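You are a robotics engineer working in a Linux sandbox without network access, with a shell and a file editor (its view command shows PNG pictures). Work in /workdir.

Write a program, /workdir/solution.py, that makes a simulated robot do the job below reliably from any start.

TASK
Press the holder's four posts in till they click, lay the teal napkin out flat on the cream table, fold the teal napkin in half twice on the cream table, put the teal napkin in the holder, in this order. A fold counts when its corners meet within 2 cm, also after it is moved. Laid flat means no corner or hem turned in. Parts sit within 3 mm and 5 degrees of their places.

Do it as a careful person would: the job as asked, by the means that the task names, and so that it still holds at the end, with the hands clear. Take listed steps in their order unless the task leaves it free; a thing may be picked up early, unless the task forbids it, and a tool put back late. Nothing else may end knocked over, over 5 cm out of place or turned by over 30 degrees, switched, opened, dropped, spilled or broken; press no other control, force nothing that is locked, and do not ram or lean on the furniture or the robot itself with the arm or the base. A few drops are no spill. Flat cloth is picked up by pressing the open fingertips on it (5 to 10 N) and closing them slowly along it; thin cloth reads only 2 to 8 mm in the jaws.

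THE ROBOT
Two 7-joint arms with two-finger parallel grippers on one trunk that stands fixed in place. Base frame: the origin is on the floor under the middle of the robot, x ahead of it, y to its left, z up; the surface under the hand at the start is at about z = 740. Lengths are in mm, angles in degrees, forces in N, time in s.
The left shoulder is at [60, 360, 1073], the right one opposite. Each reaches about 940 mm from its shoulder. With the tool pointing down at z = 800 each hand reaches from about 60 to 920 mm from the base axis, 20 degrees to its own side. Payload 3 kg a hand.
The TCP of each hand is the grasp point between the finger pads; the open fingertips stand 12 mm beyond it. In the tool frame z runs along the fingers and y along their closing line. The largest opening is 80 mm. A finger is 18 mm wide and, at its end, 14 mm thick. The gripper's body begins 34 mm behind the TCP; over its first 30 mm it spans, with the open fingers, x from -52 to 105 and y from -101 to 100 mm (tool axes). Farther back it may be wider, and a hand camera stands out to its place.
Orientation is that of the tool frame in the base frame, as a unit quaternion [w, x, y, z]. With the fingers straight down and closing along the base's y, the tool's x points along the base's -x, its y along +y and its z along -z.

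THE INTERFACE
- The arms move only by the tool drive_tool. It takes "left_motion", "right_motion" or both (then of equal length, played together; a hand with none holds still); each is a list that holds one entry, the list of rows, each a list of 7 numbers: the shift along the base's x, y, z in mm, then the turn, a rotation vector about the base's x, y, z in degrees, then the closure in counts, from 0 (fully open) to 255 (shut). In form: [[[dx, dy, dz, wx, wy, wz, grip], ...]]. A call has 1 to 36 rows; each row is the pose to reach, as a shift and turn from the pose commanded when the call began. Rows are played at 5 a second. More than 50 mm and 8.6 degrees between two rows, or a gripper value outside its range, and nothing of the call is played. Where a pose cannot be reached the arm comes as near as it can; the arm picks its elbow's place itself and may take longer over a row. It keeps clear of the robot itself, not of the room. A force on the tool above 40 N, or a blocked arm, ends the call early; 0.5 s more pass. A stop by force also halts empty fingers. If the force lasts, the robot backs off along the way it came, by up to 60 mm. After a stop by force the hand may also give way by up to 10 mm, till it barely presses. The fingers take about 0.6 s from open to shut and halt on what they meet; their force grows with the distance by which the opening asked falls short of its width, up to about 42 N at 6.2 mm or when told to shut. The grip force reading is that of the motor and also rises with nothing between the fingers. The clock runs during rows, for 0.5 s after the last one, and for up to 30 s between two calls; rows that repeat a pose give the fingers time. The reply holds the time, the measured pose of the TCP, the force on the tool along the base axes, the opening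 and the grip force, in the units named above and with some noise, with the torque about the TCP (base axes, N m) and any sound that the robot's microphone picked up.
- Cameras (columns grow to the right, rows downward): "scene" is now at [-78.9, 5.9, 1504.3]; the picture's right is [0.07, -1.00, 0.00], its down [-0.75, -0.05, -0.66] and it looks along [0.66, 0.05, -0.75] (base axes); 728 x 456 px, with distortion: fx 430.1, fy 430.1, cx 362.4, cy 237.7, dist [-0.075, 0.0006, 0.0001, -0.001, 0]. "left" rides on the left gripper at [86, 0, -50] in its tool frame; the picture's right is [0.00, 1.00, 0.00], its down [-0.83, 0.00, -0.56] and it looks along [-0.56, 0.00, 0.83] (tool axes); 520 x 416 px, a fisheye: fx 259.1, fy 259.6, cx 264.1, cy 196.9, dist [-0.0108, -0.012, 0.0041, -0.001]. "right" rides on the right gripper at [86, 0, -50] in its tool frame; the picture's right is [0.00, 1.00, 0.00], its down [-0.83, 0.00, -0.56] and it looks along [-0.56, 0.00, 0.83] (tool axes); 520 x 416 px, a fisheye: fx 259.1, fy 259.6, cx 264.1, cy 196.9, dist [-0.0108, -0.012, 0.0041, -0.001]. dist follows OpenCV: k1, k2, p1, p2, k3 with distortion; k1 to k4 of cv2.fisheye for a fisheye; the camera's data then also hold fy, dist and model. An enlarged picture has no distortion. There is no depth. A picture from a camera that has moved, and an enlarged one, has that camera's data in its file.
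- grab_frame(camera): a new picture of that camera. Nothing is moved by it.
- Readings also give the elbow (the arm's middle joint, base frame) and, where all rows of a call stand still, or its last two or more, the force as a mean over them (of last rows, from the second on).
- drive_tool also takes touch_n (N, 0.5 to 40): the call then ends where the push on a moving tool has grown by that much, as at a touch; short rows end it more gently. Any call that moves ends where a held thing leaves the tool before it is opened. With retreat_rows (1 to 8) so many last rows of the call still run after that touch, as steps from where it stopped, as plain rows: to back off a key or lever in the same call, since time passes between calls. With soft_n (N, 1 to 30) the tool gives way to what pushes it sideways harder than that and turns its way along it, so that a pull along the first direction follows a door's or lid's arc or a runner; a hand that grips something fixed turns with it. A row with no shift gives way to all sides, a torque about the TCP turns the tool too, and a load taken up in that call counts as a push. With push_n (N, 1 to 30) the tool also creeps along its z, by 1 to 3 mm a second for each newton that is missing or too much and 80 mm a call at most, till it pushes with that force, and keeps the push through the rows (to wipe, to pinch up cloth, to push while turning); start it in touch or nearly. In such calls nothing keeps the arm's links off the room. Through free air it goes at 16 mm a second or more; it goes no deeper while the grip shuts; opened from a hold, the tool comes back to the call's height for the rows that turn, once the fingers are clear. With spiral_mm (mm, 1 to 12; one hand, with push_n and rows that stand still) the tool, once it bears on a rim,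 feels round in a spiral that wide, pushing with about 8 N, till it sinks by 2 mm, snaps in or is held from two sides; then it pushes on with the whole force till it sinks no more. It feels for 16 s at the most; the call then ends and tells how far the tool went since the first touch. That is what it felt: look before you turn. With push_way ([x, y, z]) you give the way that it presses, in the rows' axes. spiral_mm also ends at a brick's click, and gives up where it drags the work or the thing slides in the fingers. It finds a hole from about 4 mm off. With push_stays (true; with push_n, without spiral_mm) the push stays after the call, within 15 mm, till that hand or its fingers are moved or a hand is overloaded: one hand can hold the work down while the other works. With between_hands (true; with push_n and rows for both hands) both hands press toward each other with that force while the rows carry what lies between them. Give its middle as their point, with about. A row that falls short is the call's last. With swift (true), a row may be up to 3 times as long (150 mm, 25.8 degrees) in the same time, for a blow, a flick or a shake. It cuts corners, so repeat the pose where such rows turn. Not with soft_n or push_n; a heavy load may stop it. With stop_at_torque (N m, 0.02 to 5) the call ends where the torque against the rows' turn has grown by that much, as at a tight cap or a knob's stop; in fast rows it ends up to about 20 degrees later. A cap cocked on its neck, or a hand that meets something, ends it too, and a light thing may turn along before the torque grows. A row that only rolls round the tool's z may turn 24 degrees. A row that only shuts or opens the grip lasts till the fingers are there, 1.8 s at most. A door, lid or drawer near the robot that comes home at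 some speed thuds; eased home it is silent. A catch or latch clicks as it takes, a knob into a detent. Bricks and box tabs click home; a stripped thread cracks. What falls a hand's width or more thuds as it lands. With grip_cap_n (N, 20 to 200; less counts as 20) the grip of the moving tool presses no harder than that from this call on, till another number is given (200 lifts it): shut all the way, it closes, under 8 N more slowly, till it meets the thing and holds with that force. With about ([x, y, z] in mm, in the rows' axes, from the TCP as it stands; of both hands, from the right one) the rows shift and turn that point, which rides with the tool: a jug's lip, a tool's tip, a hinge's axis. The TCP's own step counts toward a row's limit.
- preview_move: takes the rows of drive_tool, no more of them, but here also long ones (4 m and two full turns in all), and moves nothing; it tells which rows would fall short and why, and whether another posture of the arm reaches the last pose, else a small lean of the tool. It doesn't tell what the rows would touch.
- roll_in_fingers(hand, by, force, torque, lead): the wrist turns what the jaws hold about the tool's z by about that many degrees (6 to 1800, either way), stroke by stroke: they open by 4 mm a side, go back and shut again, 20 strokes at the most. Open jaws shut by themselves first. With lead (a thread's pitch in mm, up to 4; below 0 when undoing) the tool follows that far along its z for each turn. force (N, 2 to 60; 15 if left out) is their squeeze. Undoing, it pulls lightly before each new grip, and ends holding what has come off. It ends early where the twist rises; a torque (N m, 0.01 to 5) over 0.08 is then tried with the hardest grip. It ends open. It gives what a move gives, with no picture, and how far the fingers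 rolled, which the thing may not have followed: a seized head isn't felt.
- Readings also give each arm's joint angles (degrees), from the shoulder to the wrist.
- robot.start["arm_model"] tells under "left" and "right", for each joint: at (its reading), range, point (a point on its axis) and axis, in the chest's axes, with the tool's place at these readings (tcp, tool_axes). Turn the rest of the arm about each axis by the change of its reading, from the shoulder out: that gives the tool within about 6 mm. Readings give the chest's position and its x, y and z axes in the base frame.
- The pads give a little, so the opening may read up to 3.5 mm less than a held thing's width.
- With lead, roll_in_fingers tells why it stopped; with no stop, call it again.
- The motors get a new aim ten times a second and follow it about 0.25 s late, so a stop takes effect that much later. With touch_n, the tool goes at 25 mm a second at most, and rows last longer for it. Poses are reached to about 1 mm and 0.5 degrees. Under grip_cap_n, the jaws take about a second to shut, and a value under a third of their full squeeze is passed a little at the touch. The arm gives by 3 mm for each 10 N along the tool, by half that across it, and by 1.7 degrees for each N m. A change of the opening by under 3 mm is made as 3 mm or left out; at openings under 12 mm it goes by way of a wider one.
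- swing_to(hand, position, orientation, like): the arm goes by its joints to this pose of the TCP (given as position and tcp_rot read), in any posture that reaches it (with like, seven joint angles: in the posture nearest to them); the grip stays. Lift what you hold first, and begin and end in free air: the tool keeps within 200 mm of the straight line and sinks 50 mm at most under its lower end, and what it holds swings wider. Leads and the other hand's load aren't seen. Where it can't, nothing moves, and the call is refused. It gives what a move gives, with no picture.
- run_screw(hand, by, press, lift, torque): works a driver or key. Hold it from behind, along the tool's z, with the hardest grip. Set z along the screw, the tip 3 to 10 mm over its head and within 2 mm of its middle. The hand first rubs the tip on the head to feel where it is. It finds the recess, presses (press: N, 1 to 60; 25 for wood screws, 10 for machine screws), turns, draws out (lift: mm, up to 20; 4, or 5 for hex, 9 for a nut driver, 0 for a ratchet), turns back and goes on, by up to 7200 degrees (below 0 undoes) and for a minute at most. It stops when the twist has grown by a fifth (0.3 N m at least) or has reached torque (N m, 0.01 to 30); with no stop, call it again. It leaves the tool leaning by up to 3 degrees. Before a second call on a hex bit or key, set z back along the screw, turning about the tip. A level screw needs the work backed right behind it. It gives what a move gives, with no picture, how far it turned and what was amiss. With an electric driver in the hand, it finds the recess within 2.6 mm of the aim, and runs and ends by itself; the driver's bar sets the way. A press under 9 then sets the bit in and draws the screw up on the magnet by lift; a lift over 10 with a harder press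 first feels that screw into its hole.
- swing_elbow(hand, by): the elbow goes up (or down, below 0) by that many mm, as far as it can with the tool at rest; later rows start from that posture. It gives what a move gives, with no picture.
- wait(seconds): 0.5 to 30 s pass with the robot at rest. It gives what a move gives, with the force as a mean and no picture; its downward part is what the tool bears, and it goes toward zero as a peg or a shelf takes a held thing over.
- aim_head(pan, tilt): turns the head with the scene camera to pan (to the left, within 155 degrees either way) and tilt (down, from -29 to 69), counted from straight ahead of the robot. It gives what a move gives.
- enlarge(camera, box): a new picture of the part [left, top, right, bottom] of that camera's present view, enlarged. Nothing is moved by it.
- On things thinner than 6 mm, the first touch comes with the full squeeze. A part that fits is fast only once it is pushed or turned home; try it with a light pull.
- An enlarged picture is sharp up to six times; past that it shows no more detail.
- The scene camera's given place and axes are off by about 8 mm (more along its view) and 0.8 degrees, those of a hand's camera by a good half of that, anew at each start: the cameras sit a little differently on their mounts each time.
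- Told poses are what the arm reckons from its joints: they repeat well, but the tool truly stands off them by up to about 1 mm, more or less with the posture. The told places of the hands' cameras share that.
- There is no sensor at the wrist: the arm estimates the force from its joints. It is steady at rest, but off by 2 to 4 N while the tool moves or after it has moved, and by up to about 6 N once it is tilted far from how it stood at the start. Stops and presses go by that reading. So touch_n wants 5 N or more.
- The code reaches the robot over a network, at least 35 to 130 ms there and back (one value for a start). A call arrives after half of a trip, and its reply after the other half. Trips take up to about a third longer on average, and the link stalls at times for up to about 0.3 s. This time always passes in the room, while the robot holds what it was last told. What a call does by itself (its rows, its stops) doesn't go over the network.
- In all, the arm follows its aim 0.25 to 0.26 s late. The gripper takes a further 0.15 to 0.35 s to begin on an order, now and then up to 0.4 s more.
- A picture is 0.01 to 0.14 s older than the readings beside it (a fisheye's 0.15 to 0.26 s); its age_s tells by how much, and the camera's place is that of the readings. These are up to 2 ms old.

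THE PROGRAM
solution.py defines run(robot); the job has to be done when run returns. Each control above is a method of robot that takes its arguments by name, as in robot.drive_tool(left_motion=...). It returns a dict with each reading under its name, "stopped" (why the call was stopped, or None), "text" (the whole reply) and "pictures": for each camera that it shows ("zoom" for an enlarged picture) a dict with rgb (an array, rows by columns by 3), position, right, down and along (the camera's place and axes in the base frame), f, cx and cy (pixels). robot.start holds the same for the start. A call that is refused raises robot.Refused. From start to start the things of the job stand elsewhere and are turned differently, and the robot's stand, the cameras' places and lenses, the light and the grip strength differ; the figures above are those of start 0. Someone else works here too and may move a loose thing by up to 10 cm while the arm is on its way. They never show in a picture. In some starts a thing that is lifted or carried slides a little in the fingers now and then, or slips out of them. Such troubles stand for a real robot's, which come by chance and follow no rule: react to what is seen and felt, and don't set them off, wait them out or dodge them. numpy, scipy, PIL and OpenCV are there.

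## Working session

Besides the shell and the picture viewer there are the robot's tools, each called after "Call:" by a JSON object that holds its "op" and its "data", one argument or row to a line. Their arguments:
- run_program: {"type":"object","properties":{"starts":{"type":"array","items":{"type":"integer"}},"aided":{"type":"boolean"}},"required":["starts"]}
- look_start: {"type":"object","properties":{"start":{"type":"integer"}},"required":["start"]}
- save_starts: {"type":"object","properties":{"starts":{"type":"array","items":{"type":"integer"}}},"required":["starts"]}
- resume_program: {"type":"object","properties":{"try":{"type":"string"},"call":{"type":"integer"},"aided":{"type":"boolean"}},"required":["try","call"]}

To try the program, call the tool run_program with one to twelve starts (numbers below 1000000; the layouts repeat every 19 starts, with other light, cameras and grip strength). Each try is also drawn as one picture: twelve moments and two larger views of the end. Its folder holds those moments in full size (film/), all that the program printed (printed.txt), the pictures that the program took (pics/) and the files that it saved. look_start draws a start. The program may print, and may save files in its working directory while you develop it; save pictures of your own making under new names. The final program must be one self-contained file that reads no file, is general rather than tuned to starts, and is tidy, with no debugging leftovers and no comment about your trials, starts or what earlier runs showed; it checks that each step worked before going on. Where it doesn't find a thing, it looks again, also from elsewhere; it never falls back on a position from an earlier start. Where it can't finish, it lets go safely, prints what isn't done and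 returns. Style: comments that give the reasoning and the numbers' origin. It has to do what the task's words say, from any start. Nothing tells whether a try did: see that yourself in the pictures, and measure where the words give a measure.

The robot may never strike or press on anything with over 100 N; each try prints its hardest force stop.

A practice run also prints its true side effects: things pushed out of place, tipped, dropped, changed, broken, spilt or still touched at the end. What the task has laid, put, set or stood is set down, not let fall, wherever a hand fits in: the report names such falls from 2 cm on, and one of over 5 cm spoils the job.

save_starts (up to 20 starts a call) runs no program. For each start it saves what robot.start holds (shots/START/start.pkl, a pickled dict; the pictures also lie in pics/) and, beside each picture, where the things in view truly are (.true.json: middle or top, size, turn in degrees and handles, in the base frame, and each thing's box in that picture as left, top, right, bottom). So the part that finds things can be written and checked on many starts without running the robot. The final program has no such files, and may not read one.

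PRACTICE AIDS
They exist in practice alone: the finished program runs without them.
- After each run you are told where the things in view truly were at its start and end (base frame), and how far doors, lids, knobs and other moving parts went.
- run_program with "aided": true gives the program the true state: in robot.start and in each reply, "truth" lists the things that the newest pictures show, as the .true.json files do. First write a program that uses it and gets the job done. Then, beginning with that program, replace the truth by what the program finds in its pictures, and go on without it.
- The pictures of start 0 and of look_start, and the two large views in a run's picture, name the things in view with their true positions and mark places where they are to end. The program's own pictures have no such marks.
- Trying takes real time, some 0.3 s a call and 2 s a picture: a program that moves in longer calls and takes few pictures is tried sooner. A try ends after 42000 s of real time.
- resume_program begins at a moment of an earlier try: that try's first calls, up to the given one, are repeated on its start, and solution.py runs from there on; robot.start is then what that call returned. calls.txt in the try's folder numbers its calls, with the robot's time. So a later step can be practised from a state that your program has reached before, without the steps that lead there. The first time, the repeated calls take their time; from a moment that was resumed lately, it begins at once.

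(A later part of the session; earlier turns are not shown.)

```bash
cd /workdir; for r in 111 116 108; do echo == $r; sed '/posts done/q' runs/158_start$r/log.txt | grep -v "^   " | cut -c1-130 | head -40; done
```

```text
== 111
  grip left <[464.8 345.  785. ] yaw -8 lean [ 0. -0.]> w 14.0 t 48.8
  seat offset [-0.8  0.5]
  aim left [553.9  -0.1] [-0.8  0.5] False [([555.0, -1.0, 838.0], 0, -127.0)] <[554.    0.3 844.3] yaw -36 lean [-0.1  0.1]>
  peck <[553.5   0.8 799. ] yaw -36 lean [-0.3  0.2]> [553.3   0.6 790.4] [ 0.7 -0.1  0.4] t 65.6
  push 12 <[553.9  -0.1 785.8] yaw -36 lean [-0.1  0. ]> [-3.9  1.5 12.8] t 67.2
  push 30 <[556.1  -1.2 825.6] yaw -36 lean [ 0.4 -0.1]> [-5.5  2.2 30.2] t 75.7
  grip left <[415.7 351.5 785. ] yaw -8 lean [ 0. -0.]> w 14.0 t 90.0
  seat offset [0.3 1.4]
  aim left [ 424.1 -114. ] [0.3 1.4] False [([424.0, -114.0, 837.0], 0, -143.0)] <[ 424.4 -113.3  843.8] yaw -52 lean [ 0.4 -0.3]>
  peck <[ 425.4 -113.3  799. ] yaw -52 lean [ 0.2 -0.3]> [ 425.1 -113.5  798. ] [-3.8  2.1 13.1] t 106.8
  peck <[ 424.5 -112.2  798. ] yaw -52 lean [ 0.2 -0.3]> [ 424.8 -112.8  797.8] [-2.8 -0.5  8.5] t 112.2
  peck <[ 426.3 -114.5  798. ] yaw -52 lean [ 0.2 -0.3]> [ 426.8 -114.6  799.4] [-3.1  2.6 11.2] t 117.6
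  peck <[ 426.4 -112.5  798. ] yaw -52 lean [ 0.2 -0.3]> [ 427.5 -113.1  799.2] [-3.4  3.1 11.1] t 123.2
  peck <[ 424.4 -114.1  798. ] yaw -52 lean [ 0.2 -0.3]> [ 424.8 -114.1  789. ] [-1.2 -0.7  1.1] t 129.2
  push 12 <[ 424.8 -114.3  786. ] yaw -52 lean [ 0.1 -0.6]> [-4.7  3.5 14.1] t 130.9
  push 30 <[ 426.3 -116.2  825.7] yaw -52 lean [ 0.3 -0.2]> [-4.3  5.6 30.6] t 139.1
  slide: holder [ 545.8 -122.1   -4. ] goal [511. -92.  -4.] [([546.0, -122.0, 749.0], 0, -94.0)] t 146.6
  grip right <[ 422.8 -115.2  792. ] yaw 34 lean [0. 0.]> w 14.0 t 161.5
  slide: holder [514.1 -99.3  -8.1] goal [511. -92.  -4.] [([514.0, -99.0, 749.0], 0, -98.0)] t 169.3
  grip left <[365.5 357.2 785. ] yaw -8 lean [-9.9  1.4]> w 14.0 t 183.8
  seat offset [-0.5  1.6]
  aim left [ 634.8 -114.6] [-0.5  1.6] False [([634.0, -116.0, 837.0], 1, -170.0)] <[ 634.8 -114.6  843.8] yaw -80 lean [-2.1 10. 
  peck <[ 636.3 -113.8  799. ] yaw -80 lean [-1.9 10.2]> [ 636.1 -114.7  798. ] [-4.9  1.6  9.6] t 199.8
  peck <[ 636.  -112.3  798. ] yaw -80 lean [-1.9 10.2]> [ 636.4 -112.3  798. ] [-0.9  0.6  9.4] t 205.2
  peck <[ 636.6 -115.3  798. ] yaw -80 lean [-1.9 10.2]> [ 636.6 -115.6  799. ] [-2.3  1.1  8.8] t 210.6
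  peck <[ 637.6 -113.6  798. ] yaw -80 lean [-1.9 10.2]> [ 637.6 -114.4  798.4] [-2.5  0.7  6.3] t 215.1
  peck <[ 635. -114.  798.] yaw -80 lean [-1.9 10.2]> [ 635.8 -114.1  798. ] [-0.9  0.9  6.6] t 219.5
  peck <[ 635.7 -110.9  798. ] yaw -80 lean [-1.9 10.2]> [ 635.8 -112.3  797.2] [-0.2 -2.2  5.3] t 225.2
  peck <[ 636.8 -116.8  798. ] yaw -80 lean [-1.9 10.2]> [ 637.2 -117.   798.8] [-2.   0.7  8.3] t 229.8
  peck <[611. 103. 781.] yaw -25 lean [-9.   4.2]> [611.2 103.4 780.7] [-2.1  1.6  6.7] t 241.1
  grip left <[611.5 102.8 782. ] yaw -25 lean [ 0. -0.]> w 14.0 t 255.1
  examine [648. -86.  90.] [(np.float64(0.700647797365167), True, array([632.2, -84.2,  94. ]), 758.0)] [([316.0, 362.0, 778.0], 0
  lying grip right <[ 633.8 -106.7  771.5] yaw 94 lean [-0.  0.]> <[ 634.3 -106.1  771.1] yaw 94 lean [0.2 0. ]> 13.0
  handover <[476.   0. 930.] yaw 90 lean [ 0. 45.]> <[476.   28.6 949.4] yaw 0 lean [ -0. -45.]> <[475.8  28.5 949.3] yaw -0 lean 
  aim left [ 635.6 -114.3] [-0. -0.] True [([635.0, -114.0, 832.0], 1, 152.0)] <[ 635.5 -114.4  843.6] yaw 50 lean [0.1 0.4]>
  peck <[ 635.6 -114.3  799. ] yaw -40 lean [ 0.1 -0.1]> [ 636.9 -114.7  803.2] [-2.9  3.9 21.1] t 351.5
  peck <[ 634.4 -113.4  803.2] yaw -40 lean [ 0.1 -0.1]> [ 633.2 -113.7  802.8] [0.5 0.8 8.8] t 356.9
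  peck <[ 636.7 -115.3  803.2] yaw -40 lean [ 0.1 -0.1]> [ 637.2 -115.6  803.1] [-2.4  1.8  8. ] t 362.5
  peck <[ 636.4 -113.3  803.2] yaw -40 lean [ 0.1 -0.1]> [ 636.6 -113.6  802.1] [-2.5  0.5  8. ] t 368.7
  peck <[ 634.7 -115.3  803.2] yaw -40 lean [ 0.1 -0.1]> [ 635.4 -116.3  803.6] [-2.6  1.5  9.8] t 374.4
== 116
  grip left <[623.8 460.1 785. ] yaw 52 lean [0. 0.]> w 14.0 t 55.7
  seat offset [ 0.2 -0.9]
  aim left [ 568.4 -149.5] [ 0.2 -0.9] False [([569.0, -150.0, 838.0], 0, -175.0)] <[ 568.8 -150.1  843.8] yaw -46 lean [-0.3  0.1
  peck <[ 567.9 -150.3  799. ] yaw -45 lean [ 0.1 -0.1]> [ 567.9 -150.7  790.1] [0.3 1.  0.4] t 72.3
  push 12 <[ 568.3 -151.   786.2] yaw -45 lean [0.3 0. ]> [-1.6  3.1 12.2] t 73.8
  push 30 <[ 569.9 -152.   825. ] yaw -45 lean [ 0.4 -0.6]> [-6.8  6.  28.4] t 82.4
  grip left <[573.6 451.7 785. ] yaw 7 lean [0. 0.]> w 14.0 t 100.8
  seat offset [-0.9 -1.5]
  aim left [ 335.8 -220.5] [-0.9 -1.5] False [([336.0, -222.0, 838.0], 1, -148.0)] <[ 335.4 -220.1  844.9] yaw -65 lean [-0.3  0.3
  peck <[ 334.1 -220.4  799. ] yaw -65 lean [-0.1  0.2]> [ 334.  -220.6  790.6] [-0.1  0.3  0. ] t 119.8
  push 12 <[ 334.4 -221.1  786.1] yaw -65 lean [0.1 0.5]> [-1.7  3.8 12.9] t 121.4
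  push 30 <[ 335.3 -223.2  824.9] yaw -65 lean [ 0.2 -0.3]> [-3.   9.2 30.7] t 130.0
  grip left <[524.7 442.7 785. ] yaw 13 lean [0. 0.]> w 14.0 t 148.7
  seat offset None
  grip left <[475.5 433.9 785. ] yaw 12 lean [0. 0.]> w 14.0 t 170.5
  seat offset [-0.1 -1.3]
  aim left [416.8 -68.6] [-0.1 -1.3] False [] <[416.8 -69.5 843.8] yaw -50 lean [0. 0.]>
  examine [444.   26.   67.5] [(np.float64(0.5174186495480214), True, array([446.9,  29.1,  69.5]), 740.0)] [([448.0, 28.0, 747.0]
  lying grip right <[439.    8.  753.5] yaw 70 lean [0. 0.]> <[438.9   8.  753.5] yaw 69 lean [0.1 0.3]> 12.9
  handover <[472.   0. 930.] yaw 90 lean [ 0. 45.]> <[472.   28.6 949.4] yaw 0 lean [ -0. -45.]> <[471.6  28.8 949.4] yaw -0 lean 
  aim left [416.9 -68.7] [ 1.1 -1.2] True [([417.0, -69.0, 831.0], 0, -174.0)] <[416.6 -69.  843.6] yaw 40 lean [ 0.3 -0. ]>
  peck <[416.7 -70.3 825.9] yaw -50 lean [ 0.1 -0.1]> [416.5 -70.2 825.4] [-2.   3.7  7.9] t 253.0
  slide: holder [ 451.7 -186.7   17. ] goal [ 417.  -145.    16.9] [([452.0, -187.0, 749.0], 0, 17.0)] t 260.0
  grip right <[415.1 -69.5 792. ] yaw 39 lean [0. 0.]> w 14.0 t 275.1
  slide: holder [ 426.  -143.6   20.4] goal [ 417.  -145.    16.9] [([426.0, -143.0, 749.0], 0, 20.0)] t 283.9
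  examine [530. 368.   0.] [(np.float64(0.5233347436465846), True, array([525. , 372.8, 180. ]), 740.0)] [([384.0, -29.0, 779.0], 
  pinch <[498.  265.8 752.9] yaw 0 lean [-6. -0.]> off [ 3.6 -0.  -0.1] F [ 6.3  4.4 19.6] w [7.0] t 322.6
  examine [520. 368.   0.] [(np.float64(0.5432182410234525), True, array([522.9, 373.3, 181. ]), 740.0)] [([384.0, -29.0, 779.0], 
  lying grip left <[545.4 373.7 753.5] yaw -179 lean [-0. -0.]> <[545.6 373.4 754.1] yaw -179 lean [0. 0.]> 12.9
  examine [486.  94.  60.] [(np.float64(0.5182073779411924), True, array([490.7,  97.5, 242. ]), 740.0)] [([384.0, -29.0, 779.0], 
  lying grip left <[501.2 117.4 753.5] yaw -118 lean [-0. -0.]> <[500.2 116.9 753.8] yaw -118 lean [-0.1 -0.1]> 12.9
  handover <[472.   0. 930.] yaw -90 lean [  0. -45.]> <[472.  -28.6 949.4] yaw 0 lean [-0. 45.]> <[471.8 -29.  949.2] yaw -0 lean
  aim right [ 467.4 -256.7] [-0.1 -0.2] True [([468.0, -257.0, 833.0], 0, -98.0)] <[ 467.8 -256.6  844.4] yaw 104 lean [ 0.2 -0.1]
  peck <[ 467.4 -256.9  799. ] yaw 14 lean [-0. -0.]> [ 467.3 -257.   789.7] [1.1 0.2 2.1] t 461.3
  examine [ 448. -264.   15.] [(np.float64(0.6762535302078614), True, array([ 440.6, -259.2,  195. ]), 758.0)] [([384.0, -29.0, 77
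  lying grip left <[ 462.3 -253.4  771.5] yaw -165 lean [-0. -0.]> <[ 462.8 -252.7  772.1] yaw -165 lean [-0.   0.2]> 12.9
  examine [476.  -42.   82.5] [(np.float64(0.5744477853895401), True, array([467.1, -38. , 263.5]), 758.0)] [([384.0, -29.0, 779.0
  lying grip left <[469.6 -15.7 773.1] yaw -106 lean [ -3.4 -11.5]> <[470.  -15.8 773.2] yaw -107 lean [ -3.4 -11.6]> 12.9
  handover <[472.   0. 930.] yaw -90 lean [  0. -57.]> <[472.  -29.8 948.3] yaw 0 lean [-0. 45.]> <[472.2 -29.4 947.6] yaw -0 lean
  aim right [ 467.5 -256.7] [-0.1 -0.3] True [([468.0, -258.0, 837.0], 0, 48.0)] <[ 467.1 -256.5  844.2] yaw 104 lean [0.1 0.1]>
== 108
  grip left <[748.4 349.6 785. ] yaw 10 lean [0. 0.]> w 14.0 t 54.0
  seat offset [-0.9 -0.3]
  aim left [ 577.6 -160.9] [-0.9 -0.3] False [([577.0, -161.0, 838.0], 0, -134.0)] <[ 577.2 -160.7  844. ] yaw -45 lean [ 0.3 -0.1
  peck <[ 576.8 -160.5  799. ] yaw -45 lean [ 0.2 -0.2]> [ 576.9 -160.7  790. ] [0.9 0.5 0.7] t 70.5
  push 12 <[ 576.7 -160.8  785.1] yaw -45 lean [ 0.2 -0.2]> [-2.9  4.1 11.5] t 72.2
  slide: holder [ 694.  -194.4  -16.1] goal [601.  -53.  -16.2] [([694.0, -195.0, 749.0], 0, -16.0)] t 80.8
  grip right <[ 576.5 -161.4  792. ] yaw 21 lean [0. 0.]> w 14.0 t 96.0
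  slide: holder [591.2 -80.5 -29.3] goal [601.  -53.  -16.2] [([591.0, -79.0, 749.0], 0, -29.0)] t 109.0
  grip right <[483.7 -20.5 792. ] yaw 32 lean [0. 0.]> w 14.0 t 123.5
  grip left <[699.7 339.9 785. ] yaw 10 lean [0. 0.]> w 14.0 t 145.7
  seat offset [-0.1 -0.2]
  aim left [ 532.4 -185.3] [-0.1 -0.2] False [([532.0, -185.0, 837.0], 0, -138.0)] <[ 532.6 -185.2  844.4] yaw -49 lean [-0.2  0.4
  peck <[ 532.3 -185.4  799. ] yaw -49 lean [-0.1  0.1]> [ 532.2 -185.5  790.6] [-0.7 -1.7 -0.1] t 162.5
  push 12 <[ 532.5 -186.1  785.4] yaw -49 lean [0.3 0. ]> [-2.   4.5 11.7] t 164.2
  grip left <[634.7 327.4 785. ] yaw 11 lean [0. 0.]> w 2.0 t 182.3
  pinch <[666.9 230.6 752. ] yaw -22 lean [ 0. -0.]> off [4.9 0.  0. ] F [ 6.9  2.4 29.6] w [6.2] t 212.7
  grip left <[696.1 352.6 785. ] yaw 4 lean [0. 0.]> w 0.0 t 256.9
  grip left <[647.6 348.9 785. ] yaw 4 lean [0. 0.]> w 13.6 t 274.8
  seat offset [ 1.  -0.1]
  aim left [651.4  27.8] [ 1.  -0.1] False [([648.0, 28.0, 838.0], 0, -131.0)] <[650.8  27.9 844.2] yaw -29 lean [-0.2  0.3]>
  peck <[652.2  27.2 799. ] yaw -30 lean [-0.3  0.2]> [652.6  27.8 789.7] [ 0.4 -1.1  0.7] t 289.7
  push 12 <[652.8  27.4 784.7] yaw -30 lean [-0.3  0.3]> [-5.1  2.2 11.7] t 291.3
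  grip left <[597.3 344.9 785. ] yaw 4 lean [0. 0.]> w 14.0 t 316.9
  seat offset [-0.1 -0.2]
  peck <[ 486. -243.  781.] yaw -55 lean [-0.2  0.3]> [ 486.5 -243.9  780.2] [-0.9  1.2  7.1] t 332.6
  grip right <[ 487.5 -242.2  782. ] yaw 15 lean [0. 0.]> w 14.0 t 349.5
  aim right [ 697.1 -137.9] [ 1.  -0.6] True [([697.0, -137.0, 837.0], 0, -142.0)] <[ 696.9 -137.6  844.2] yaw 109 lean [ 0.3 -0.4
  peck <[ 698.2 -138.1  799. ] yaw 19 lean [-0. -0.]> [ 698.6 -137.8  798.9] [-4.6 -2.   5.7] t 381.1
  peck <[ 696.8 -138.6  798.9] yaw 19 lean [-0. -0.]> [ 697.2 -138.2  797.7] [-7.1 -4.1 11.7] t 387.7
  peck <[ 699.6 -137.6  798.9] yaw 19 lean [-0. -0.]> [ 700.4 -137.8  799.5] [-4.8 -1.5  6.2] t 392.7
  peck <[ 697.8 -136.9  798.9] yaw 19 lean [-0. -0.]> [ 697.9 -137.   798.5] [-5.5 -3.8  7.9] t 398.5
  peck <[ 698.7 -139.3  798.9] yaw 19 lean [-0. -0.]> [ 698.8 -138.9  798.5] [-3.1 -1.9  6.5] t 404.4
  peck <[ 695.4 -139.1  798.9] yaw 19 lean [-0. -0.]> [ 695.4 -138.3  799. ] [-4.1 -1.7  8.6] t 410.3
  peck <[ 701.1 -137.1  798.9] yaw 19 lean [-0. -0.]> [ 701.7 -137.3  799. ] [-2.7 -0.9  6.9] t 416.2
  peck <[ 486. -243.  781.] yaw 15 lean [-0.4 -0.1]> [ 486.3 -242.5  781.2] [-3.9 -1.6 10.9] t 426.8
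  grip right <[ 487. -242.  782.] yaw 15 lean [0. 0.]> w 13.8 t 440.2
  aim right [ 697.8 -137.8] [ 0.5 -0.5] True [([698.0, -138.0, 836.0], 0, 120.0)] <[ 697.7 -137.8  843.1] yaw 109 lean [-0.2 -0. ]
  peck <[ 698.4 -138.2  799. ] yaw 19 lean [-0. -0.]> [ 698.3 -138.2  798.4] [-3.7 -2.2  5.8] t 472.0
  peck <[ 697.  -138.7  798.4] yaw 19 lean [-0. -0.]> [ 697.2 -138.6  789. ] [ 0.4 -0.2  0.2] t 479.5
  push 12 <[ 697.4 -138.6  787. ] yaw 19 lean [ 0.2 -0.1]> [-2.8 -2.4 10.6] t 481.1
```

```bash
cd /workdir; ls src; wc -l src/*.py; cat src/g_napkin.py
```

```text
a_core.py
b_vision.py
base0.py
build.py
c_room.py
d_posts.py
dev.py
e_shape.py
f_cloth.py
g_napkin.py
h_main.py
layouts.py
lg.sh
sheet.py
x1.py
x2.py
x3.py
x4.py
x5.py
z0.py
z1.py
z10.py
z11.py
z12.py
z13.py
z14.py
z15.py
z16.py
z17.py
z18.py
z19.py
z2.py
z20.py
z21.py
z22.py
z23.py
z24.py
z25.py
z26.py
z27.py
z28.py
z29.py
z3.py
z30.py
z31.py
z32.py
z33.py
z34.py
z35.py
z36.py
z37.py
z38.py
z39.py
z4.py
z40.py
z41.py
z42.py
z43.py
z44.py
z45.py
z46.py
z47.py
z48.py
z5.py
z50.py
z51.py
z6.py
z6h.py
z7.py
z8.py
z9.py
z99.py
zcom.py
zdev.py
   382 src/a_core.py
   301 src/b_vision.py
    63 src/base0.py
    29 src/build.py
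   331 src/c_room.py
   468 src/d_posts.py
    34 src/dev.py
   175 src/e_shape.py
   421 src/f_cloth.py
   529 src/g_napkin.py
    38 src/h_main.py
    13 src/layouts.py
    28 src/sheet.py
    26 src/x1.py
    31 src/x2.py
     8 src/x3.py
    24 src/x4.py
   202 src/x5.py
     0 src/z0.py
    15 src/z1.py
    24 src/z10.py
    17 src/z11.py
     8 src/z12.py
     5 src/z13.py
     3 src/z14.py
    36 src/z15.py
    29 src/z16.py
    10 src/z17.py
     3 src/z18.py
     4 src/z19.py
    93 src/z2.py
    27 src/z20.py
    55 src/z21.py
   110 src/z22.py
    61 src/z23.py
    66 src/z24.py
    73 src/z25.py
    66 src/z26.py
    65 src/z27.py
    18 src/z28.py
    59 src/z29.py
    74 src/z3.py
    76 src/z30.py
    33 src/z31.py
    45 src/z32.py
    72 src/z33.py
    75 src/z34.py
    99 src/z35.py
   111 src/z36.py
    28 src/z37.py
    40 src/z38.py
   122 src/z39.py
    47 src/z4.py
     7 src/z40.py
    15 src/z41.py
    16 src/z42.py
    17 src/z43.py
    12 src/z44.py
    21 src/z45.py
    15 src/z46.py
    67 src/z47.py
   183 src/z48.py
    63 src/z5.py
    83 src/z50.py
     2 src/z51.py
    53 src/z6.py
    45 src/z6h.py
    55 src/z7.py
     3 src/z8.py
    19 src/z9.py
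    88 src/z99.py
    14 src/zcom.py
    80 src/zdev.py
  5630 total
# ---- Steps 2 to 4: the napkin ----

STRETCHES = (420.0, 380.0, 340.0)   # corners are held about 320 apart along a hem, 450 across the middle
MARGIN = 11.0           # the first fold leaves so much of the lower half bare, for a hand to take it by
SLANT = -55.0           # the way in which the first fold is laid; both arms still reach round it
TEAL_AREA = (NAPKIN - LINE) ** 2
POINTED = 46.0          # 14 mm behind its tip an open corner is 30 to 39 wide, one that is turned in over 50
WHOLE = 0.71            # a hem turned in leaves its cells under this share; the fingers' ridges take them to 0.75
PASSABLE, ASKEW = 20.0, 50.0
NEAREST_X = 310.0       # the hands fold up no closer to the trunk
LEFTMOST_LANE = 165.0   # farther left the arms come too close as they turn the napkin
LOW_REACH = 810.0       # from the shoulder, with as much lean as keeps the hand's camera off the table
# By what the napkin is held: how far it then trails, how deep it hangs, and (way to go, height) at the end of laying it.
LANDING = ((55, 32), (22, 9), (0, 8))
LAYS = {"tip": (440.0, 415.0, LANDING), "tips": (345.0, 318.0, LANDING), "hem": (370.0, 336.0, ((70, 50), (0, 30)))}
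# A brisk start, as (way gone, height over the hem's touch) row by row. The cloth swings back by some 30 degrees
# in a quarter of its period of 1 s; coming down so, even a creased hem trails and does not tuck under.
FLING = np.array([(0, 10), (145, -10), (243, -118), (320, -200)])
OVERHANG = 70.0         # three times as deep as a tuck; from about 130 on the napkin would slide off the table
# Laying down the strip that hangs doubled, as (way to go, height, lean). Its halves spread like a tent;
# fingers that point back take the front one behind the vertical, so that it trails too.
# It starts over the posts' tops; at a slope of 31 degrees the corners are drawn over the holder's edge, and none tucks under.
DOUBLED_LAY = ((251, 245, -40), (251, 175, -40), (221, 157, -40), (135, 106, -40), (67, 53, -40), (43, 33, -29),
               (20, 15, -18), (0, 11, -12))
CREASE_SPOT = np.array([80.0, 8.0])     # hands that stop here on the holder leave the napkin in its middle
BEND = 10.0             # the front half lies on the outside of the bend as it is laid, which takes up so much more of it


class Napkin:
    """Lays the napkin flat, folds it twice and puts it in the holder."""

    def __init__(self, room):
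        self.room, self.rig, self.hands = room, room.rig, Hands(room)
        self.near, self.far = room.table[0] + np.array([-0.5, 0.5]) * TABLE_SIZE[0]
        self.hem_x = max(self.near + 30, 430.0)     # from a near hem that lies here the left hand can lift it high
        self.laid = None    # where the hands last let go, and the way they were going
        self.tried = []     # (hand, place) of the pinches made so far
        self.chance = np.random.default_rng(0)

    @property
    def spot(self):
        """Where the first fold is made: as far out as the right arm and the far wall allow, so the wrists are well bent."""
        y, (x0, y0, _) = np.clip(self.room.table[1] + 45, 78, 150), SHOULDER["right"]
        return np.array([min(self.room.table[0] + 35, x0 + math.sqrt(735.0 ** 2 - (y - y0) ** 2)), y])

    def clear_lane(self):
        """Slides the holder to the table's right edge; the work is done between it and the block."""
        room = self.room
        room.slide_holder(np.array([750.0, room.table[1] - TABLE_SIZE[1] / 2 + 142,
                                    90 * round(room.holder[2] / 90)]), 15.0, 8.0)
        room.refind_block()
        right = placed(rectangle(HOLDER_SIDE, HOLDER_SIDE), room.holder)[:, 1].max()
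        left = placed(rectangle(*BLOCK_SIZE), room.block)[:, 1].min()
        room.lane = min(right + 280, max((right + left) / 2, left - 225), LEFTMOST_LANE)
        log("lane", round(self.room.lane), "near", round(self.near), "between", round(right), round(left)); dump_state(room)  # DEV

    def see(self, tag="", level=TABLE_Z + 2, away=HANDS):
        """The napkin's outline from the head, which turns if it has to search; those hands get out of its way."""
        room = self.room
        room.park(away)
        for aim in HEAD_AIMS:
            view, cream = room.look_from(aim), room.cream["scene"]
            rough = Outline(view, cream, room.table, level)
            if rough.found:
                low, high = rough.points.min(0) - 60, rough.points.max(0) + 60
                view = self.rig.enlarge(view, [(x, y, level) for x in (low[0], high[0]) for y in (low[1], high[1])])
                outline = Outline(view, cream, room.table, level)
                if outline.found:
                    keep(room, tag, view); log("SEE", tag, "#%d" % (len(SAVED) - 1), outline.box.round(), round(outline.length), round(outline.width), "fill", round(outline.fill, 3), "cell", outline.cells[[15, 7, 3]].round(2).tolist(), "area", round(outline.area / 1000), "C", sum(t.true for t in outline.tips), told(self.rig), "t", round(self.rig.now["time_s"]))  # DEV
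                    return outline
        raise Trouble("the napkin is not to be seen")

    def sight(self, outline, pinches, poses):
        """Hovers, and returns each hand's view and the shift that it calls for; None if that fails."""
        if not self.hands.hover(pinches, poses):
            log("  hover failed", self.hands.poses())  # DEV
            return None
        views, shifts = {}, {}
        for hand, pinch in pinches.items():
            view, cream = self.room.look(hand), self.room.cream[hand]
            shift, agreement = outline.shift_to(view, cream, pinch.place)
            keep(self.room, "hover", view, hand); log("  shift", hand, shift, round(agreement, 2))  # DEV
            if agreement < 0.3:     # it has been moved; flat cloth in its place scores 0.8 and more, a heap 0.5
                return None
            found = pinch.corner and find_corner(view, cream, pinch.corner[0] + shift, *pinch.corner[1:], 26.0)
            if pinch.corner: log("  end", hand, found and found[0] - pinch.corner[0], found and near_truth(self.rig, found[0], *pinch.corner[1:]))  # DEV
            views[hand], shifts[hand] = view, found[0] - pinch.corner[0] if found else shift
        return views, shifts

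    def lay_way(self, hold, end, ahead, grip):
        """The way that lays the hanging cloth down behind the hands, which stop at `end`.

        Where there is room, they go farther than it is long, which draws it straight.
        """
        (length, hang, last), angle = LAYS[grip], wrap(angle_of(ahead), 180)
        for lead in (140, 110, 80, 55, 30, 10, -15, -30)[0 if hold.gap else 3:]:
            start = end - (length + lead) * ahead
            if start[0] > NEAREST_X and self.hands.passable([hold.poses(start, TOUCH_Z + hang + 35, angle)]):
                break
        first = FLING * [min(1.0, (length + lead - 80) / FLING[-1, 0]), 1] if hold.gap else ((0, 5), (lead + 25, -55))
        marks = [(length + lead - gone, hang + z) for gone, z in ((0, 35), *first)] + list(last)
        return [hold.poses(end - back * ahead, TOUCH_Z + z, angle) for back, z in marks]

    # -- laying it flat --

    def is_pointed(self, place, out, brush=False):
        """Whether a hand sees the corner near that place lie open; if it may, it brushes a blunt one and looks again."""
        room = self.room
        for brushed in (not brush, True):
            stroke = self.hands.stroke(place, out)
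            if stroke is None:
                log("  no stroke", place)  # DEV
                break
            hand, lookout, way = stroke
            room.park([OTHER[hand]])
            room.travel(hand, lookout, rest=1)
            view = room.look(hand)
            found = find_tip(view, room.cream[hand], place, out)
            keep(room, "corner", view, hand); log("  corner", hand, place.astype(int), found and (found[0].astype(int), found[1]), corner_truth(self.rig, view, place))  # DEV
            if found is None:
                break
            way, place = [pose.moved(at(found[0] - place, 0)) for pose in way], found[0]
            if found[1] < POINTED:
                return True
            if brushed or not all(room.clear(hand, pose, 0.0) for pose in way):
                break
            room.travel(hand, way[0].at_height(TRAVEL_Z))
            self.hands.brush(hand, way)
        return False

    def trailed(self, place):
        """How far behind the hands a place lay when they last let go."""
        return 0.0 if self.laid is None else (self.laid[0] - place) @ self.laid[1]

    def slide(self, outline, *legs):
        """Slides the lying napkin through each leg's stops (x, y, angle of the hands); returns its outline then, or None."""
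        hands, ways = self.hands, [self.hands.glide_way(leg) for leg in legs]
        self.room.park()
        if not (all(ways) and hands.passable(sum(ways, [])) and self.rig.can_follow(hands.approach(ways[0][0]) + sum(ways, []))):
            log("  no glide", legs, [bool(w) for w in ways])  # DEV
            return None
        if self.sight(outline, {hand: Pinch(pose.p[:2], pose.yaw, GLIDE_JAWS) for hand, pose in ways[0][0].items()}, ways[0][0]):
            self.laid = None
            for way in ways:
                hands.glide(way)
            return self.see("slid")
        return None

    def scrape(self, outline):
        """Hangs the near hem over the table's edge and draws it back, which opens whatever is tucked under there.

        The fingers stand near the hem that leads, for cloth pleats if more than about 130 mm of it is pushed.
        """
        (right, _), (far_right, _), (far_left, _), (left, _) = outline.corners()
        hem, angle = (left.place + right.place) / 2, wrap(angle_of(left.place - right.place) - 90)
        depth, lane = dist(hem, (far_left.place + far_right.place) / 2) - 100, self.room.lane
        log(" scrape")  # DEV
        return self.slide(outline, [(*(hem + 125 * heading(angle)), angle), (self.near - OVERHANG + 125, lane, 0)],
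                          [(self.near - OVERHANG + depth, lane, 0), (self.hem_x + depth, lane, 0)])

    def turn(self, outline, way):
        """Turns the napkin by a quarter, with the fingers on a diagonal, which keeps it square."""
        start, x, y = wrap(outline.box[2], 90) - 45 * way, self.hem_x + NAPKIN / 2, self.room.lane - 10
        log(" turn", way)  # DEV
        return self.slide(outline, [(*outline.box[:2], start), (x, y, 0), (x, y, 45 * way)])

    def square_up(self, outline):
        """Slides the napkin to where both hands can best take its near hem."""
        angle, x = wrap(outline.box[2], 90), self.hem_x + NAPKIN / 2 + 10
        lead = 80 * np.sign(x - outline.box[0])
        log(" square up")  # DEV
        self.slide(outline, [(*(outline.box[:2] + lead * heading(angle)), angle), (x + lead, self.room.lane, 0)])

    def mend(self, outline, doubtful):
        """Opens those of its four corners that are doubtful, with their hems; returns the outline, or None if that fails."""
        def is_sound(k, brush=False):
            tip, out = outline.corners()[k]
            log("  quarter", k, round(outline.quarter_share(tip.place, out), 2))  # DEV
            return outline.quarter_share(tip.place, out) > WHOLE and self.is_pointed(tip.place, out, brush)

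        flawed, scraped = [doubt and not is_sound(k) for k, doubt in enumerate(doubtful)], [False] * 4
        while outline and any(flawed):
            # Hem k ends at corner k: the near one, the right one and so on. Of equal needs, the least turn wins.
            needs = {k: int(flawed[k - 1]) + int(flawed[k]) for k in (0, 3, 1, 2) if not scraped[k]}
            if not any(needs.values()):
                return None
            hem = max(needs, key=needs.get)
            if hem == 0:
                # The brush is for what is turned in on top; it comes second, as it would set the crease of a tuck.
                outline, scraped[0] = self.scrape(outline), True
                for k in (0, 3):
                    flawed[k] = bool(outline) and flawed[k] and not is_sound(k, True)
            else:
                way = -1 if hem == 1 else 1
                outline, flawed, scraped = self.turn(outline, way), list(np.roll(flawed, way)), list(np.roll(scraped, way))
        return outline and self.see("mended")

    def lay_flat(self):
        """Takes the napkin up and lays it down till it lies flat, and returns its outline."""
        grip, narrow = None, 0
        for _ in range(40):
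            outline = self.see("s0")
            nearly = grip == "hem" or outline.cells[15] > 0.78 and outline.area > 0.96 * TEAL_AREA
            if outline.area > 0.78 * TEAL_AREA and outline.fill > 0.85:
                # Corners that were held by their tips are left ridged; the next hold, by a hem, sees to those.
                mended = self.mend(outline, [nearly or self.trailed(tip.place) > 190 for tip, _ in outline.corners()])
                outline = mended or self.see("s0b")
                if nearly and mended and outline.cells[15] > WHOLE and outline.area > 0.95 * TEAL_AREA:
< truncated lines 358-406 >
...eft, right) - abs(angle) / 50
            way = 1 if ((left.place + right.place) / 2 - outline.middle) @ heading(angle) > 0 else -1
            whole = outline.wholeness(left.place, right.place) if 315 < span < 390 else 0.0
            moves.append((worth + 4 * whole, "tips", pinches, way))
            if whole > 0.5 and all(tip.opening < 122 for tip in (left, right)):
                rakes = {hand: hem_pinch(tip.place, -way * heading(angle), -SIDE[hand] * heading(angle + 90))
                         for hand, tip in zip(HANDS, (left, right))}
                moves.append((worth + 3 + 8 * whole, "hem", rakes, way))

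        def rank(move):     # a pinch that has left the cloth where it was is not worth making again and again
            repeats = sum(hand in move[2] and dist(place, move[2][hand].place) < 12 for hand, place in self.tried[-12:])
            return repeats - move[0] - 0.6 * self.chance.random()

        return sorted(moves, key=rank)

    def spread(self, outline, grip, pinches, way):
        """Takes the napkin up by those pinches, draws it taut and lays it down; False if no way is found."""
        hands, lane, high = self.hands, self.room.lane, TOUCH_Z + LAYS[grip][1] + 35
        # A single tip is drawn aslant, so that it and the corner that trails each come to lie on one hand's side.
        ahead, middle = heading(130) if grip == "tip" else way * heading(0), np.array([600.0, lane])

        def end(hold):
            if way < 0:
                return np.array([self.hem_x + 20 * (grip != "hem"), lane + 160 * (grip == "tip")])
            reach = SHOULDER["right"][0] + math.sqrt(LOW_REACH ** 2 - (lane - hold.gap / 2 - SHOULDER["right"][1]) ** 2)
            return np.array([min(reach, max(815, self.near + 400), self.far - 125), lane])

        def lift(hold):
            return hold.lift_way(middle, high)

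        def lay(hold, gap=0.0):
            hold.gap = hold.gap and max(hold.gap, gap)
            return [hold.poses(middle, high)] + self.lay_way(hold, end(hold), ahead, grip)

        poses = hands.plan(pinches, lambda hold: lift(hold) + lay(hold, STRETCHES[-1] if grip == "tips" else 295))
        if poses is None:
            return False
        log(" move", grip, way, {h: p.place.astype(int) for h, p in pinches.items()})  # DEV
        self.tried += [(hand, pinch.place) for hand, pinch in pinches.items()]
        sights = self.sight(outline, pinches, poses)
        if sights is None:
            return True
        poses = shifted(poses, sights[1])
        hands.pinch(poses)
        for hand, pose in poses.items():
            deeper = pose.moved(at(12 * unit(outline.middle - pose.p[:2]), 0))
            if not hands.holds(hand) and pinches[hand].free and self.room.clear(hand, deeper, 56.0):
                hands.pinch({hand: deeper}, 56.0)
        if all(map(hands.holds, poses)) and hands.carry(lift(Hold(hands.poses())), 200) and hands.untwist():
            if grip == "tips":
                hands.draw_taut(next((gap for gap in STRETCHES if hands.passable(lay(Hold(hands.poses()), gap))), 320), 8.0)
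            else:
                hands.draw_taut(Hold(hands.poses()).gap + 40, 3.0)
            log("  hang", round(Hold(hands.poses()).gap), [self.rig.width(h) for h in poses])  # DEV
            self.laid, down = (end(Hold(hands.poses())), ahead), lay(Hold(hands.poses()))
            if grip == "tip":
                hands.carry(down[1:2], 150, rest=4) and hands.carry(down[2:], 150)
            elif hands.carry(down[1:2], 150) and hands.fling(down[2:6]) and hands.carry(down[6:], 150) and grip == "hem":
                hands.iron_out()
                return True
        hands.let_go()
        return True

    # -- folding --

    def take(self, poses, patch=None):
        """Pinches, and lets go again unless all hold and the left hand sees that patch of table bared of every layer."""
        hands = self.hands
        held = hands.pinch(poses)
        probe(hands, "held")  # DEV
        if held and patch is not None:
            hands.shift(40 * UP, speed=100, rest=1)
            view = self.room.look("left")
            left_behind = teal_in(view, self.room.cream["left"], patch).mean()
            keep(self.room, "behind", view, "left"); SAVED[-1]["patch"] = patch; log("  left behind", round(left_behind, 2))  # DEV
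            held = left_behind < 0.2 and self.rig.width("left") > TWO_LAYERS
        if not held:
            hands.unpinch(poses)
        return held

    def take_hem(self, outline, route):
        """Takes up the near hem by its corners, if a route then leads on; True if both hands hold."""
        out, reach = outline.side(180)
        along = {hand: SIDE[hand] * left_of(out) for hand in HANDS}
        pinches = {hand: hem_pinch(outline.box[:2] + reach * out - NAPKIN / 2 * along[hand], -out, along[hand]) for hand in HANDS}
        poses = self.hands.plan(pinches, route)
        sights = self.sight(outline, pinches, poses) if poses else self.square_up(outline)
        if not sights: log("  no edge", poses, {h: self.hands.stances(h, p) for h, p in pinches.items()})  # DEV
        return sights and self.take(shifted(poses, sights[1]))

    def take_middle(self, outline, route):
        """Takes up both layers of the strip along the line that halves it; True if both hands hold."""
        ahead, line = heading(outline.box[2]), heading(outline.box[2] + 90)
        rim = outline.box[:2] + outline.width / 2 * line
        pinches = crease_pinches(rim, ahead)
        poses = self.hands.plan(pinches, route)
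        sights = poses and self.sight(outline, pinches, poses)
        if not sights:
            log("  no middle", poses)  # DEV
            return False
        views, shifts = sights

        def edge(hand, guess, inward):
            return find_edge(views[hand], self.room.cream[hand], guess, inward)

        across = edge("left", rim, -line)
        across = (shifts["left"] @ line if across is None else -across) * line
        for hand, depth in (("left", 45), ("right", 140)):
            rear, front = (edge(hand, rim - depth * line - way * NAPKIN / 2 * ahead, way * ahead) for way in (1, -1))
            shifts[hand] = across + (shifts[hand] @ ahead if rear is None or front is None else (rear - front) / 2) * ahead
            shifts[hand] -= BEND / 2 * ahead
        C = corners(self.rig); log("  middle", C is not None and ((C[:, :2] - rim - shifts["left"]) @ np.array([ahead, line]).T).round().astype(int).tolist())  # DEV
        return self.take(shifted(poses, shifts), level_grid(rim + across, -line, ahead, (28, 48), (-8, 8)))

    def arc(self, hold, hem, ahead, foot):
        """The last quarter of a fold, up to 30 mm over the lower half, which lies `ahead` of its hem.

        The fingertips are to land `foot` short of that hem, and keep inside the circle that would draw the cloth taut.
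        """
        marks = [[NAPKIN / 2, 4] + (NAPKIN / 2 - foot - slack) * heading(turn)
                 for turn, slack in ((102, 26), (119, 26), (135, 22), (151, 12), (164, 10))] + [(foot, 30)]
        return [hold.poses(hem + s * ahead, TOUCH_Z + z, wrap(angle_of(ahead), 180)) for s, z in marks]

    def fold_over(self, way, hem, ahead, foot):
        """Goes that way and on along the arc; True if the hands still hold at its end.

        The hands' cameras see where the lower half's corners have come to lie, and the arc is set by that.
        """
        hands, hold = self.hands, Hold(self.hands.poses())
        for part, speed in ((slice(0, 3), 140), (slice(3, 4), 100), (slice(4, 5), 70)):
            if not hands.carry(way + self.arc(hold, hem, ahead, foot)[part], speed, rest=2):
                return False
            way, line, middles = [], left_of(ahead), {}
            for hand in HANDS:
                view, out = self.room.look(hand), SIDE[hand] * line
                found = find_corner(view, self.room.cream[hand], hem + NAPKIN / 2 * out, ahead, -out, 50.0)
                keep(self.room, "arc", view, hand); log("  lying", hand, found and ((found[0] - NAPKIN / 2 * out - hem) @ np.array([ahead, line]).T, near_truth(self.rig, found[0], ahead, -out)))  # DEV
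                if found is not None:
                    middles[hand] = found[0] - NAPKIN / 2 * out
            if len(middles) == 2:
                # The ends are a side apart along the line, so what they differ by square to it is the hem's turn.
                ahead = unit(ahead - line * ((middles["left"] - middles["right"]) @ ahead) / NAPKIN)
            hem = np.mean(list(middles.values()), 0) if middles else hem
        return hands.carry(self.arc(hold, hem, ahead, foot)[5:], 70)

    def fold_first(self, outline):
        """Lifts the napkin by its near hem, lays its lower half down aslant, and comes back over that.

        Aslant, because the hands can't stand behind each other as close as the second fold would need.
        """
        hands, ahead, foot = self.hands, heading(SLANT), HEM_INSET + MARGIN
        hem, hang = self.spot - NAPKIN / 4 * ahead, LAYS["hem"][1]

        def lead(hold):
            return next((s for s in (-140, -120, -100) if hold.poses(hem + s * ahead, TOUCH_Z + hang + 35, SLANT)), -80)

        def run_up(hold):   # more than half is laid down; rolling that back keeps the upper half taut
            marks = [*FLING[:3] + [lead(hold), hang], (NAPKIN / 2 + 38, NAPKIN / 2 - 62)]
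            return [hold.poses(hem + s * ahead, TOUCH_Z + z, SLANT) for s, z in marks]

        def lift(hold):
            return hold.lift_way(hem + lead(hold) * ahead, TOUCH_Z + hang + 35, SLANT)

        def route(hold):    # the cameras have to be on the side of the lower hem
            return max(map(abs, hold.yaws.values())) < 45 and lift(hold) + run_up(hold) + self.arc(hold, hem, ahead, foot)

        if self.take_hem(outline, route):
            if hands.carry(lift(Hold(hands.poses())), 180) and hands.untwist():
                hands.draw_taut(Hold(hands.poses()).gap + 40, 3.0)
                probe(hands, "hang")  # DEV
                way = run_up(Hold(hands.poses()))
                if hands.fling(way[:3]) and self.fold_over(way[3:], hem, ahead, foot):
                    hands.iron_out()
                    corner_views(self)  # DEV
                    return
            hands.let_go()

    def fold_second(self, outline):
        """Lifts the strip by its middle, so that it hangs doubled, and lays it down; True if the hands hold it then.

        An end of two layers could only be taken by a deep loop, which would leave its corners creased.
        """
        hands, end = self.hands, np.array([636.0, self.room.lane - 5])

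        def lay(hold):
            return [hold.poses(end - [back, 0], TOUCH_Z + z, 0, lean) for back, z, lean in DOUBLED_LAY]

        def lift(hold):
            return hold.lift_way(end - [130, 0], TOUCH_Z + DOUBLED_LAY[0][1])

        if self.take_middle(outline, lambda hold: lift(hold) + lay(hold) + self.loading_way(hold)):
            hold = Hold(hands.poses())
            if hands.carry(lift(hold) + lay(hold)[:1], 120, rest=4) and hands.carry(lay(hold)[1:], 90):
                probe(hands, "down")  # DEV
                return True
            hands.let_go()
        return False

    def strip_misfit(self, outline):
        """About how far the corners are from meeting: each half sticks out by half of it."""
        return max(abs(outline.length - 367), 2 * abs(outline.width - 180), 400 * (0.945 - outline.fill))

    def square_misfit(self, outline):
        return max(2 * abs(outline.length - 192), abs(outline.width - 180), 400 * (0.945 - outline.fill))

    # -- into the holder --

    def fetch_holder(self):
        """Slides the holder to the right of the strip; turned so, both hands reach all of it there."""
        room = self.room
        room.slide_holder(np.array([578.0, room.table[1] - TABLE_SIZE[1] / 2 + 217,
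                                    30 + 90 * round((room.holder[2] - 15) / 90)]), 9.0, 5.0)

    def loading_way(self, hold):
        place, angle = self.room.holder[:2], wrap(self.room.holder[2], 90)
        return [hold.poses(placed(CREASE_SPOT - [back, 0], (*place, angle)), HOLDER_Z + TIP + z, angle, lean)
                for back, z, lean in DOUBLED_LAY]

    def load(self):
        """Checks the folded napkin as it lies free in the parted jaws, takes it again and lays it between the posts.

        The fingers stay at its crease, since from a fresh pinch of four layers the inner ones would slip.
        """
        hands = self.hands
        hands.loosen()
        probe(hands, "loose")  # DEV
        folded = self.square_misfit(self.see("fold_second", away=())) < ASKEW
        gaps(self.rig, "fold_second", heading(0)); log(" folded", folded); folded = True  # DEV
        if folded and hands.tighten():
            probe(hands, "tight"); lay_tests(self, TESTS)  # DEV
            hold = Hold(hands.poses())
            way = [hold.poses(hold.middle - [130, 0], HOLDER_Z + TIP + DOUBLED_LAY[0][1])] + self.loading_way(hold)
            if hands.carry(way[:2], 120, rest=4):
                probe(hands, "hang")  # DEV
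                hands.carry(way[2:], 90)
            probe(hands, "down")  # DEV
        hands.let_go()

    def is_loaded(self, outline):
        own = own_places(outline.points, self.room.holder)
        return np.abs(own).max() < 125 and outline.length < 205 and outline.width > 145 and outline.fill > 0.88

    def fold_and_load(self, outline):
        """From the flat napkin on; True if it is seen to lie folded between the posts at the end."""
        for _ in range(3):
            if outline.area > 0.92 * TEAL_AREA:     # it stays flat if it has not been got hold of
                self.fold_first(outline)
                outline = self.see("fold_first")
                gaps(self.rig, "fold_first", heading(outline.box[2])); log(" misfit", round(self.strip_misfit(outline)))  # DEV
        for _ in range(3):
            if self.strip_misfit(outline) > 30:
                return False
            self.fetch_holder()
            if self.fold_second(self.see("fetched")):
                self.load()
                outline = self.see("loaded", HOLDER_Z + 4)
                gaps(self.rig, "loaded", heading(30)); stack_views(self, outline)  # DEV
                C = corners(self.rig)  # DEV
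                if AGAIN: return False  # DEV
                return self.is_loaded(outline)
            outline = self.see("unpinched")
        return False

    def run(self):
        """Where a step has failed its check, it all begins again with laying the napkin flat."""
        for _ in range(6):
            self.clear_lane()
            if self.fold_and_load(self.lay_flat()):
                return
            outline = self.see()
            if self.room.level_at(outline.middle) > TABLE_Z:
                self.hands.heap_aside(outline, [])
        raise Trouble("the napkin is not folded and in the holder")
```

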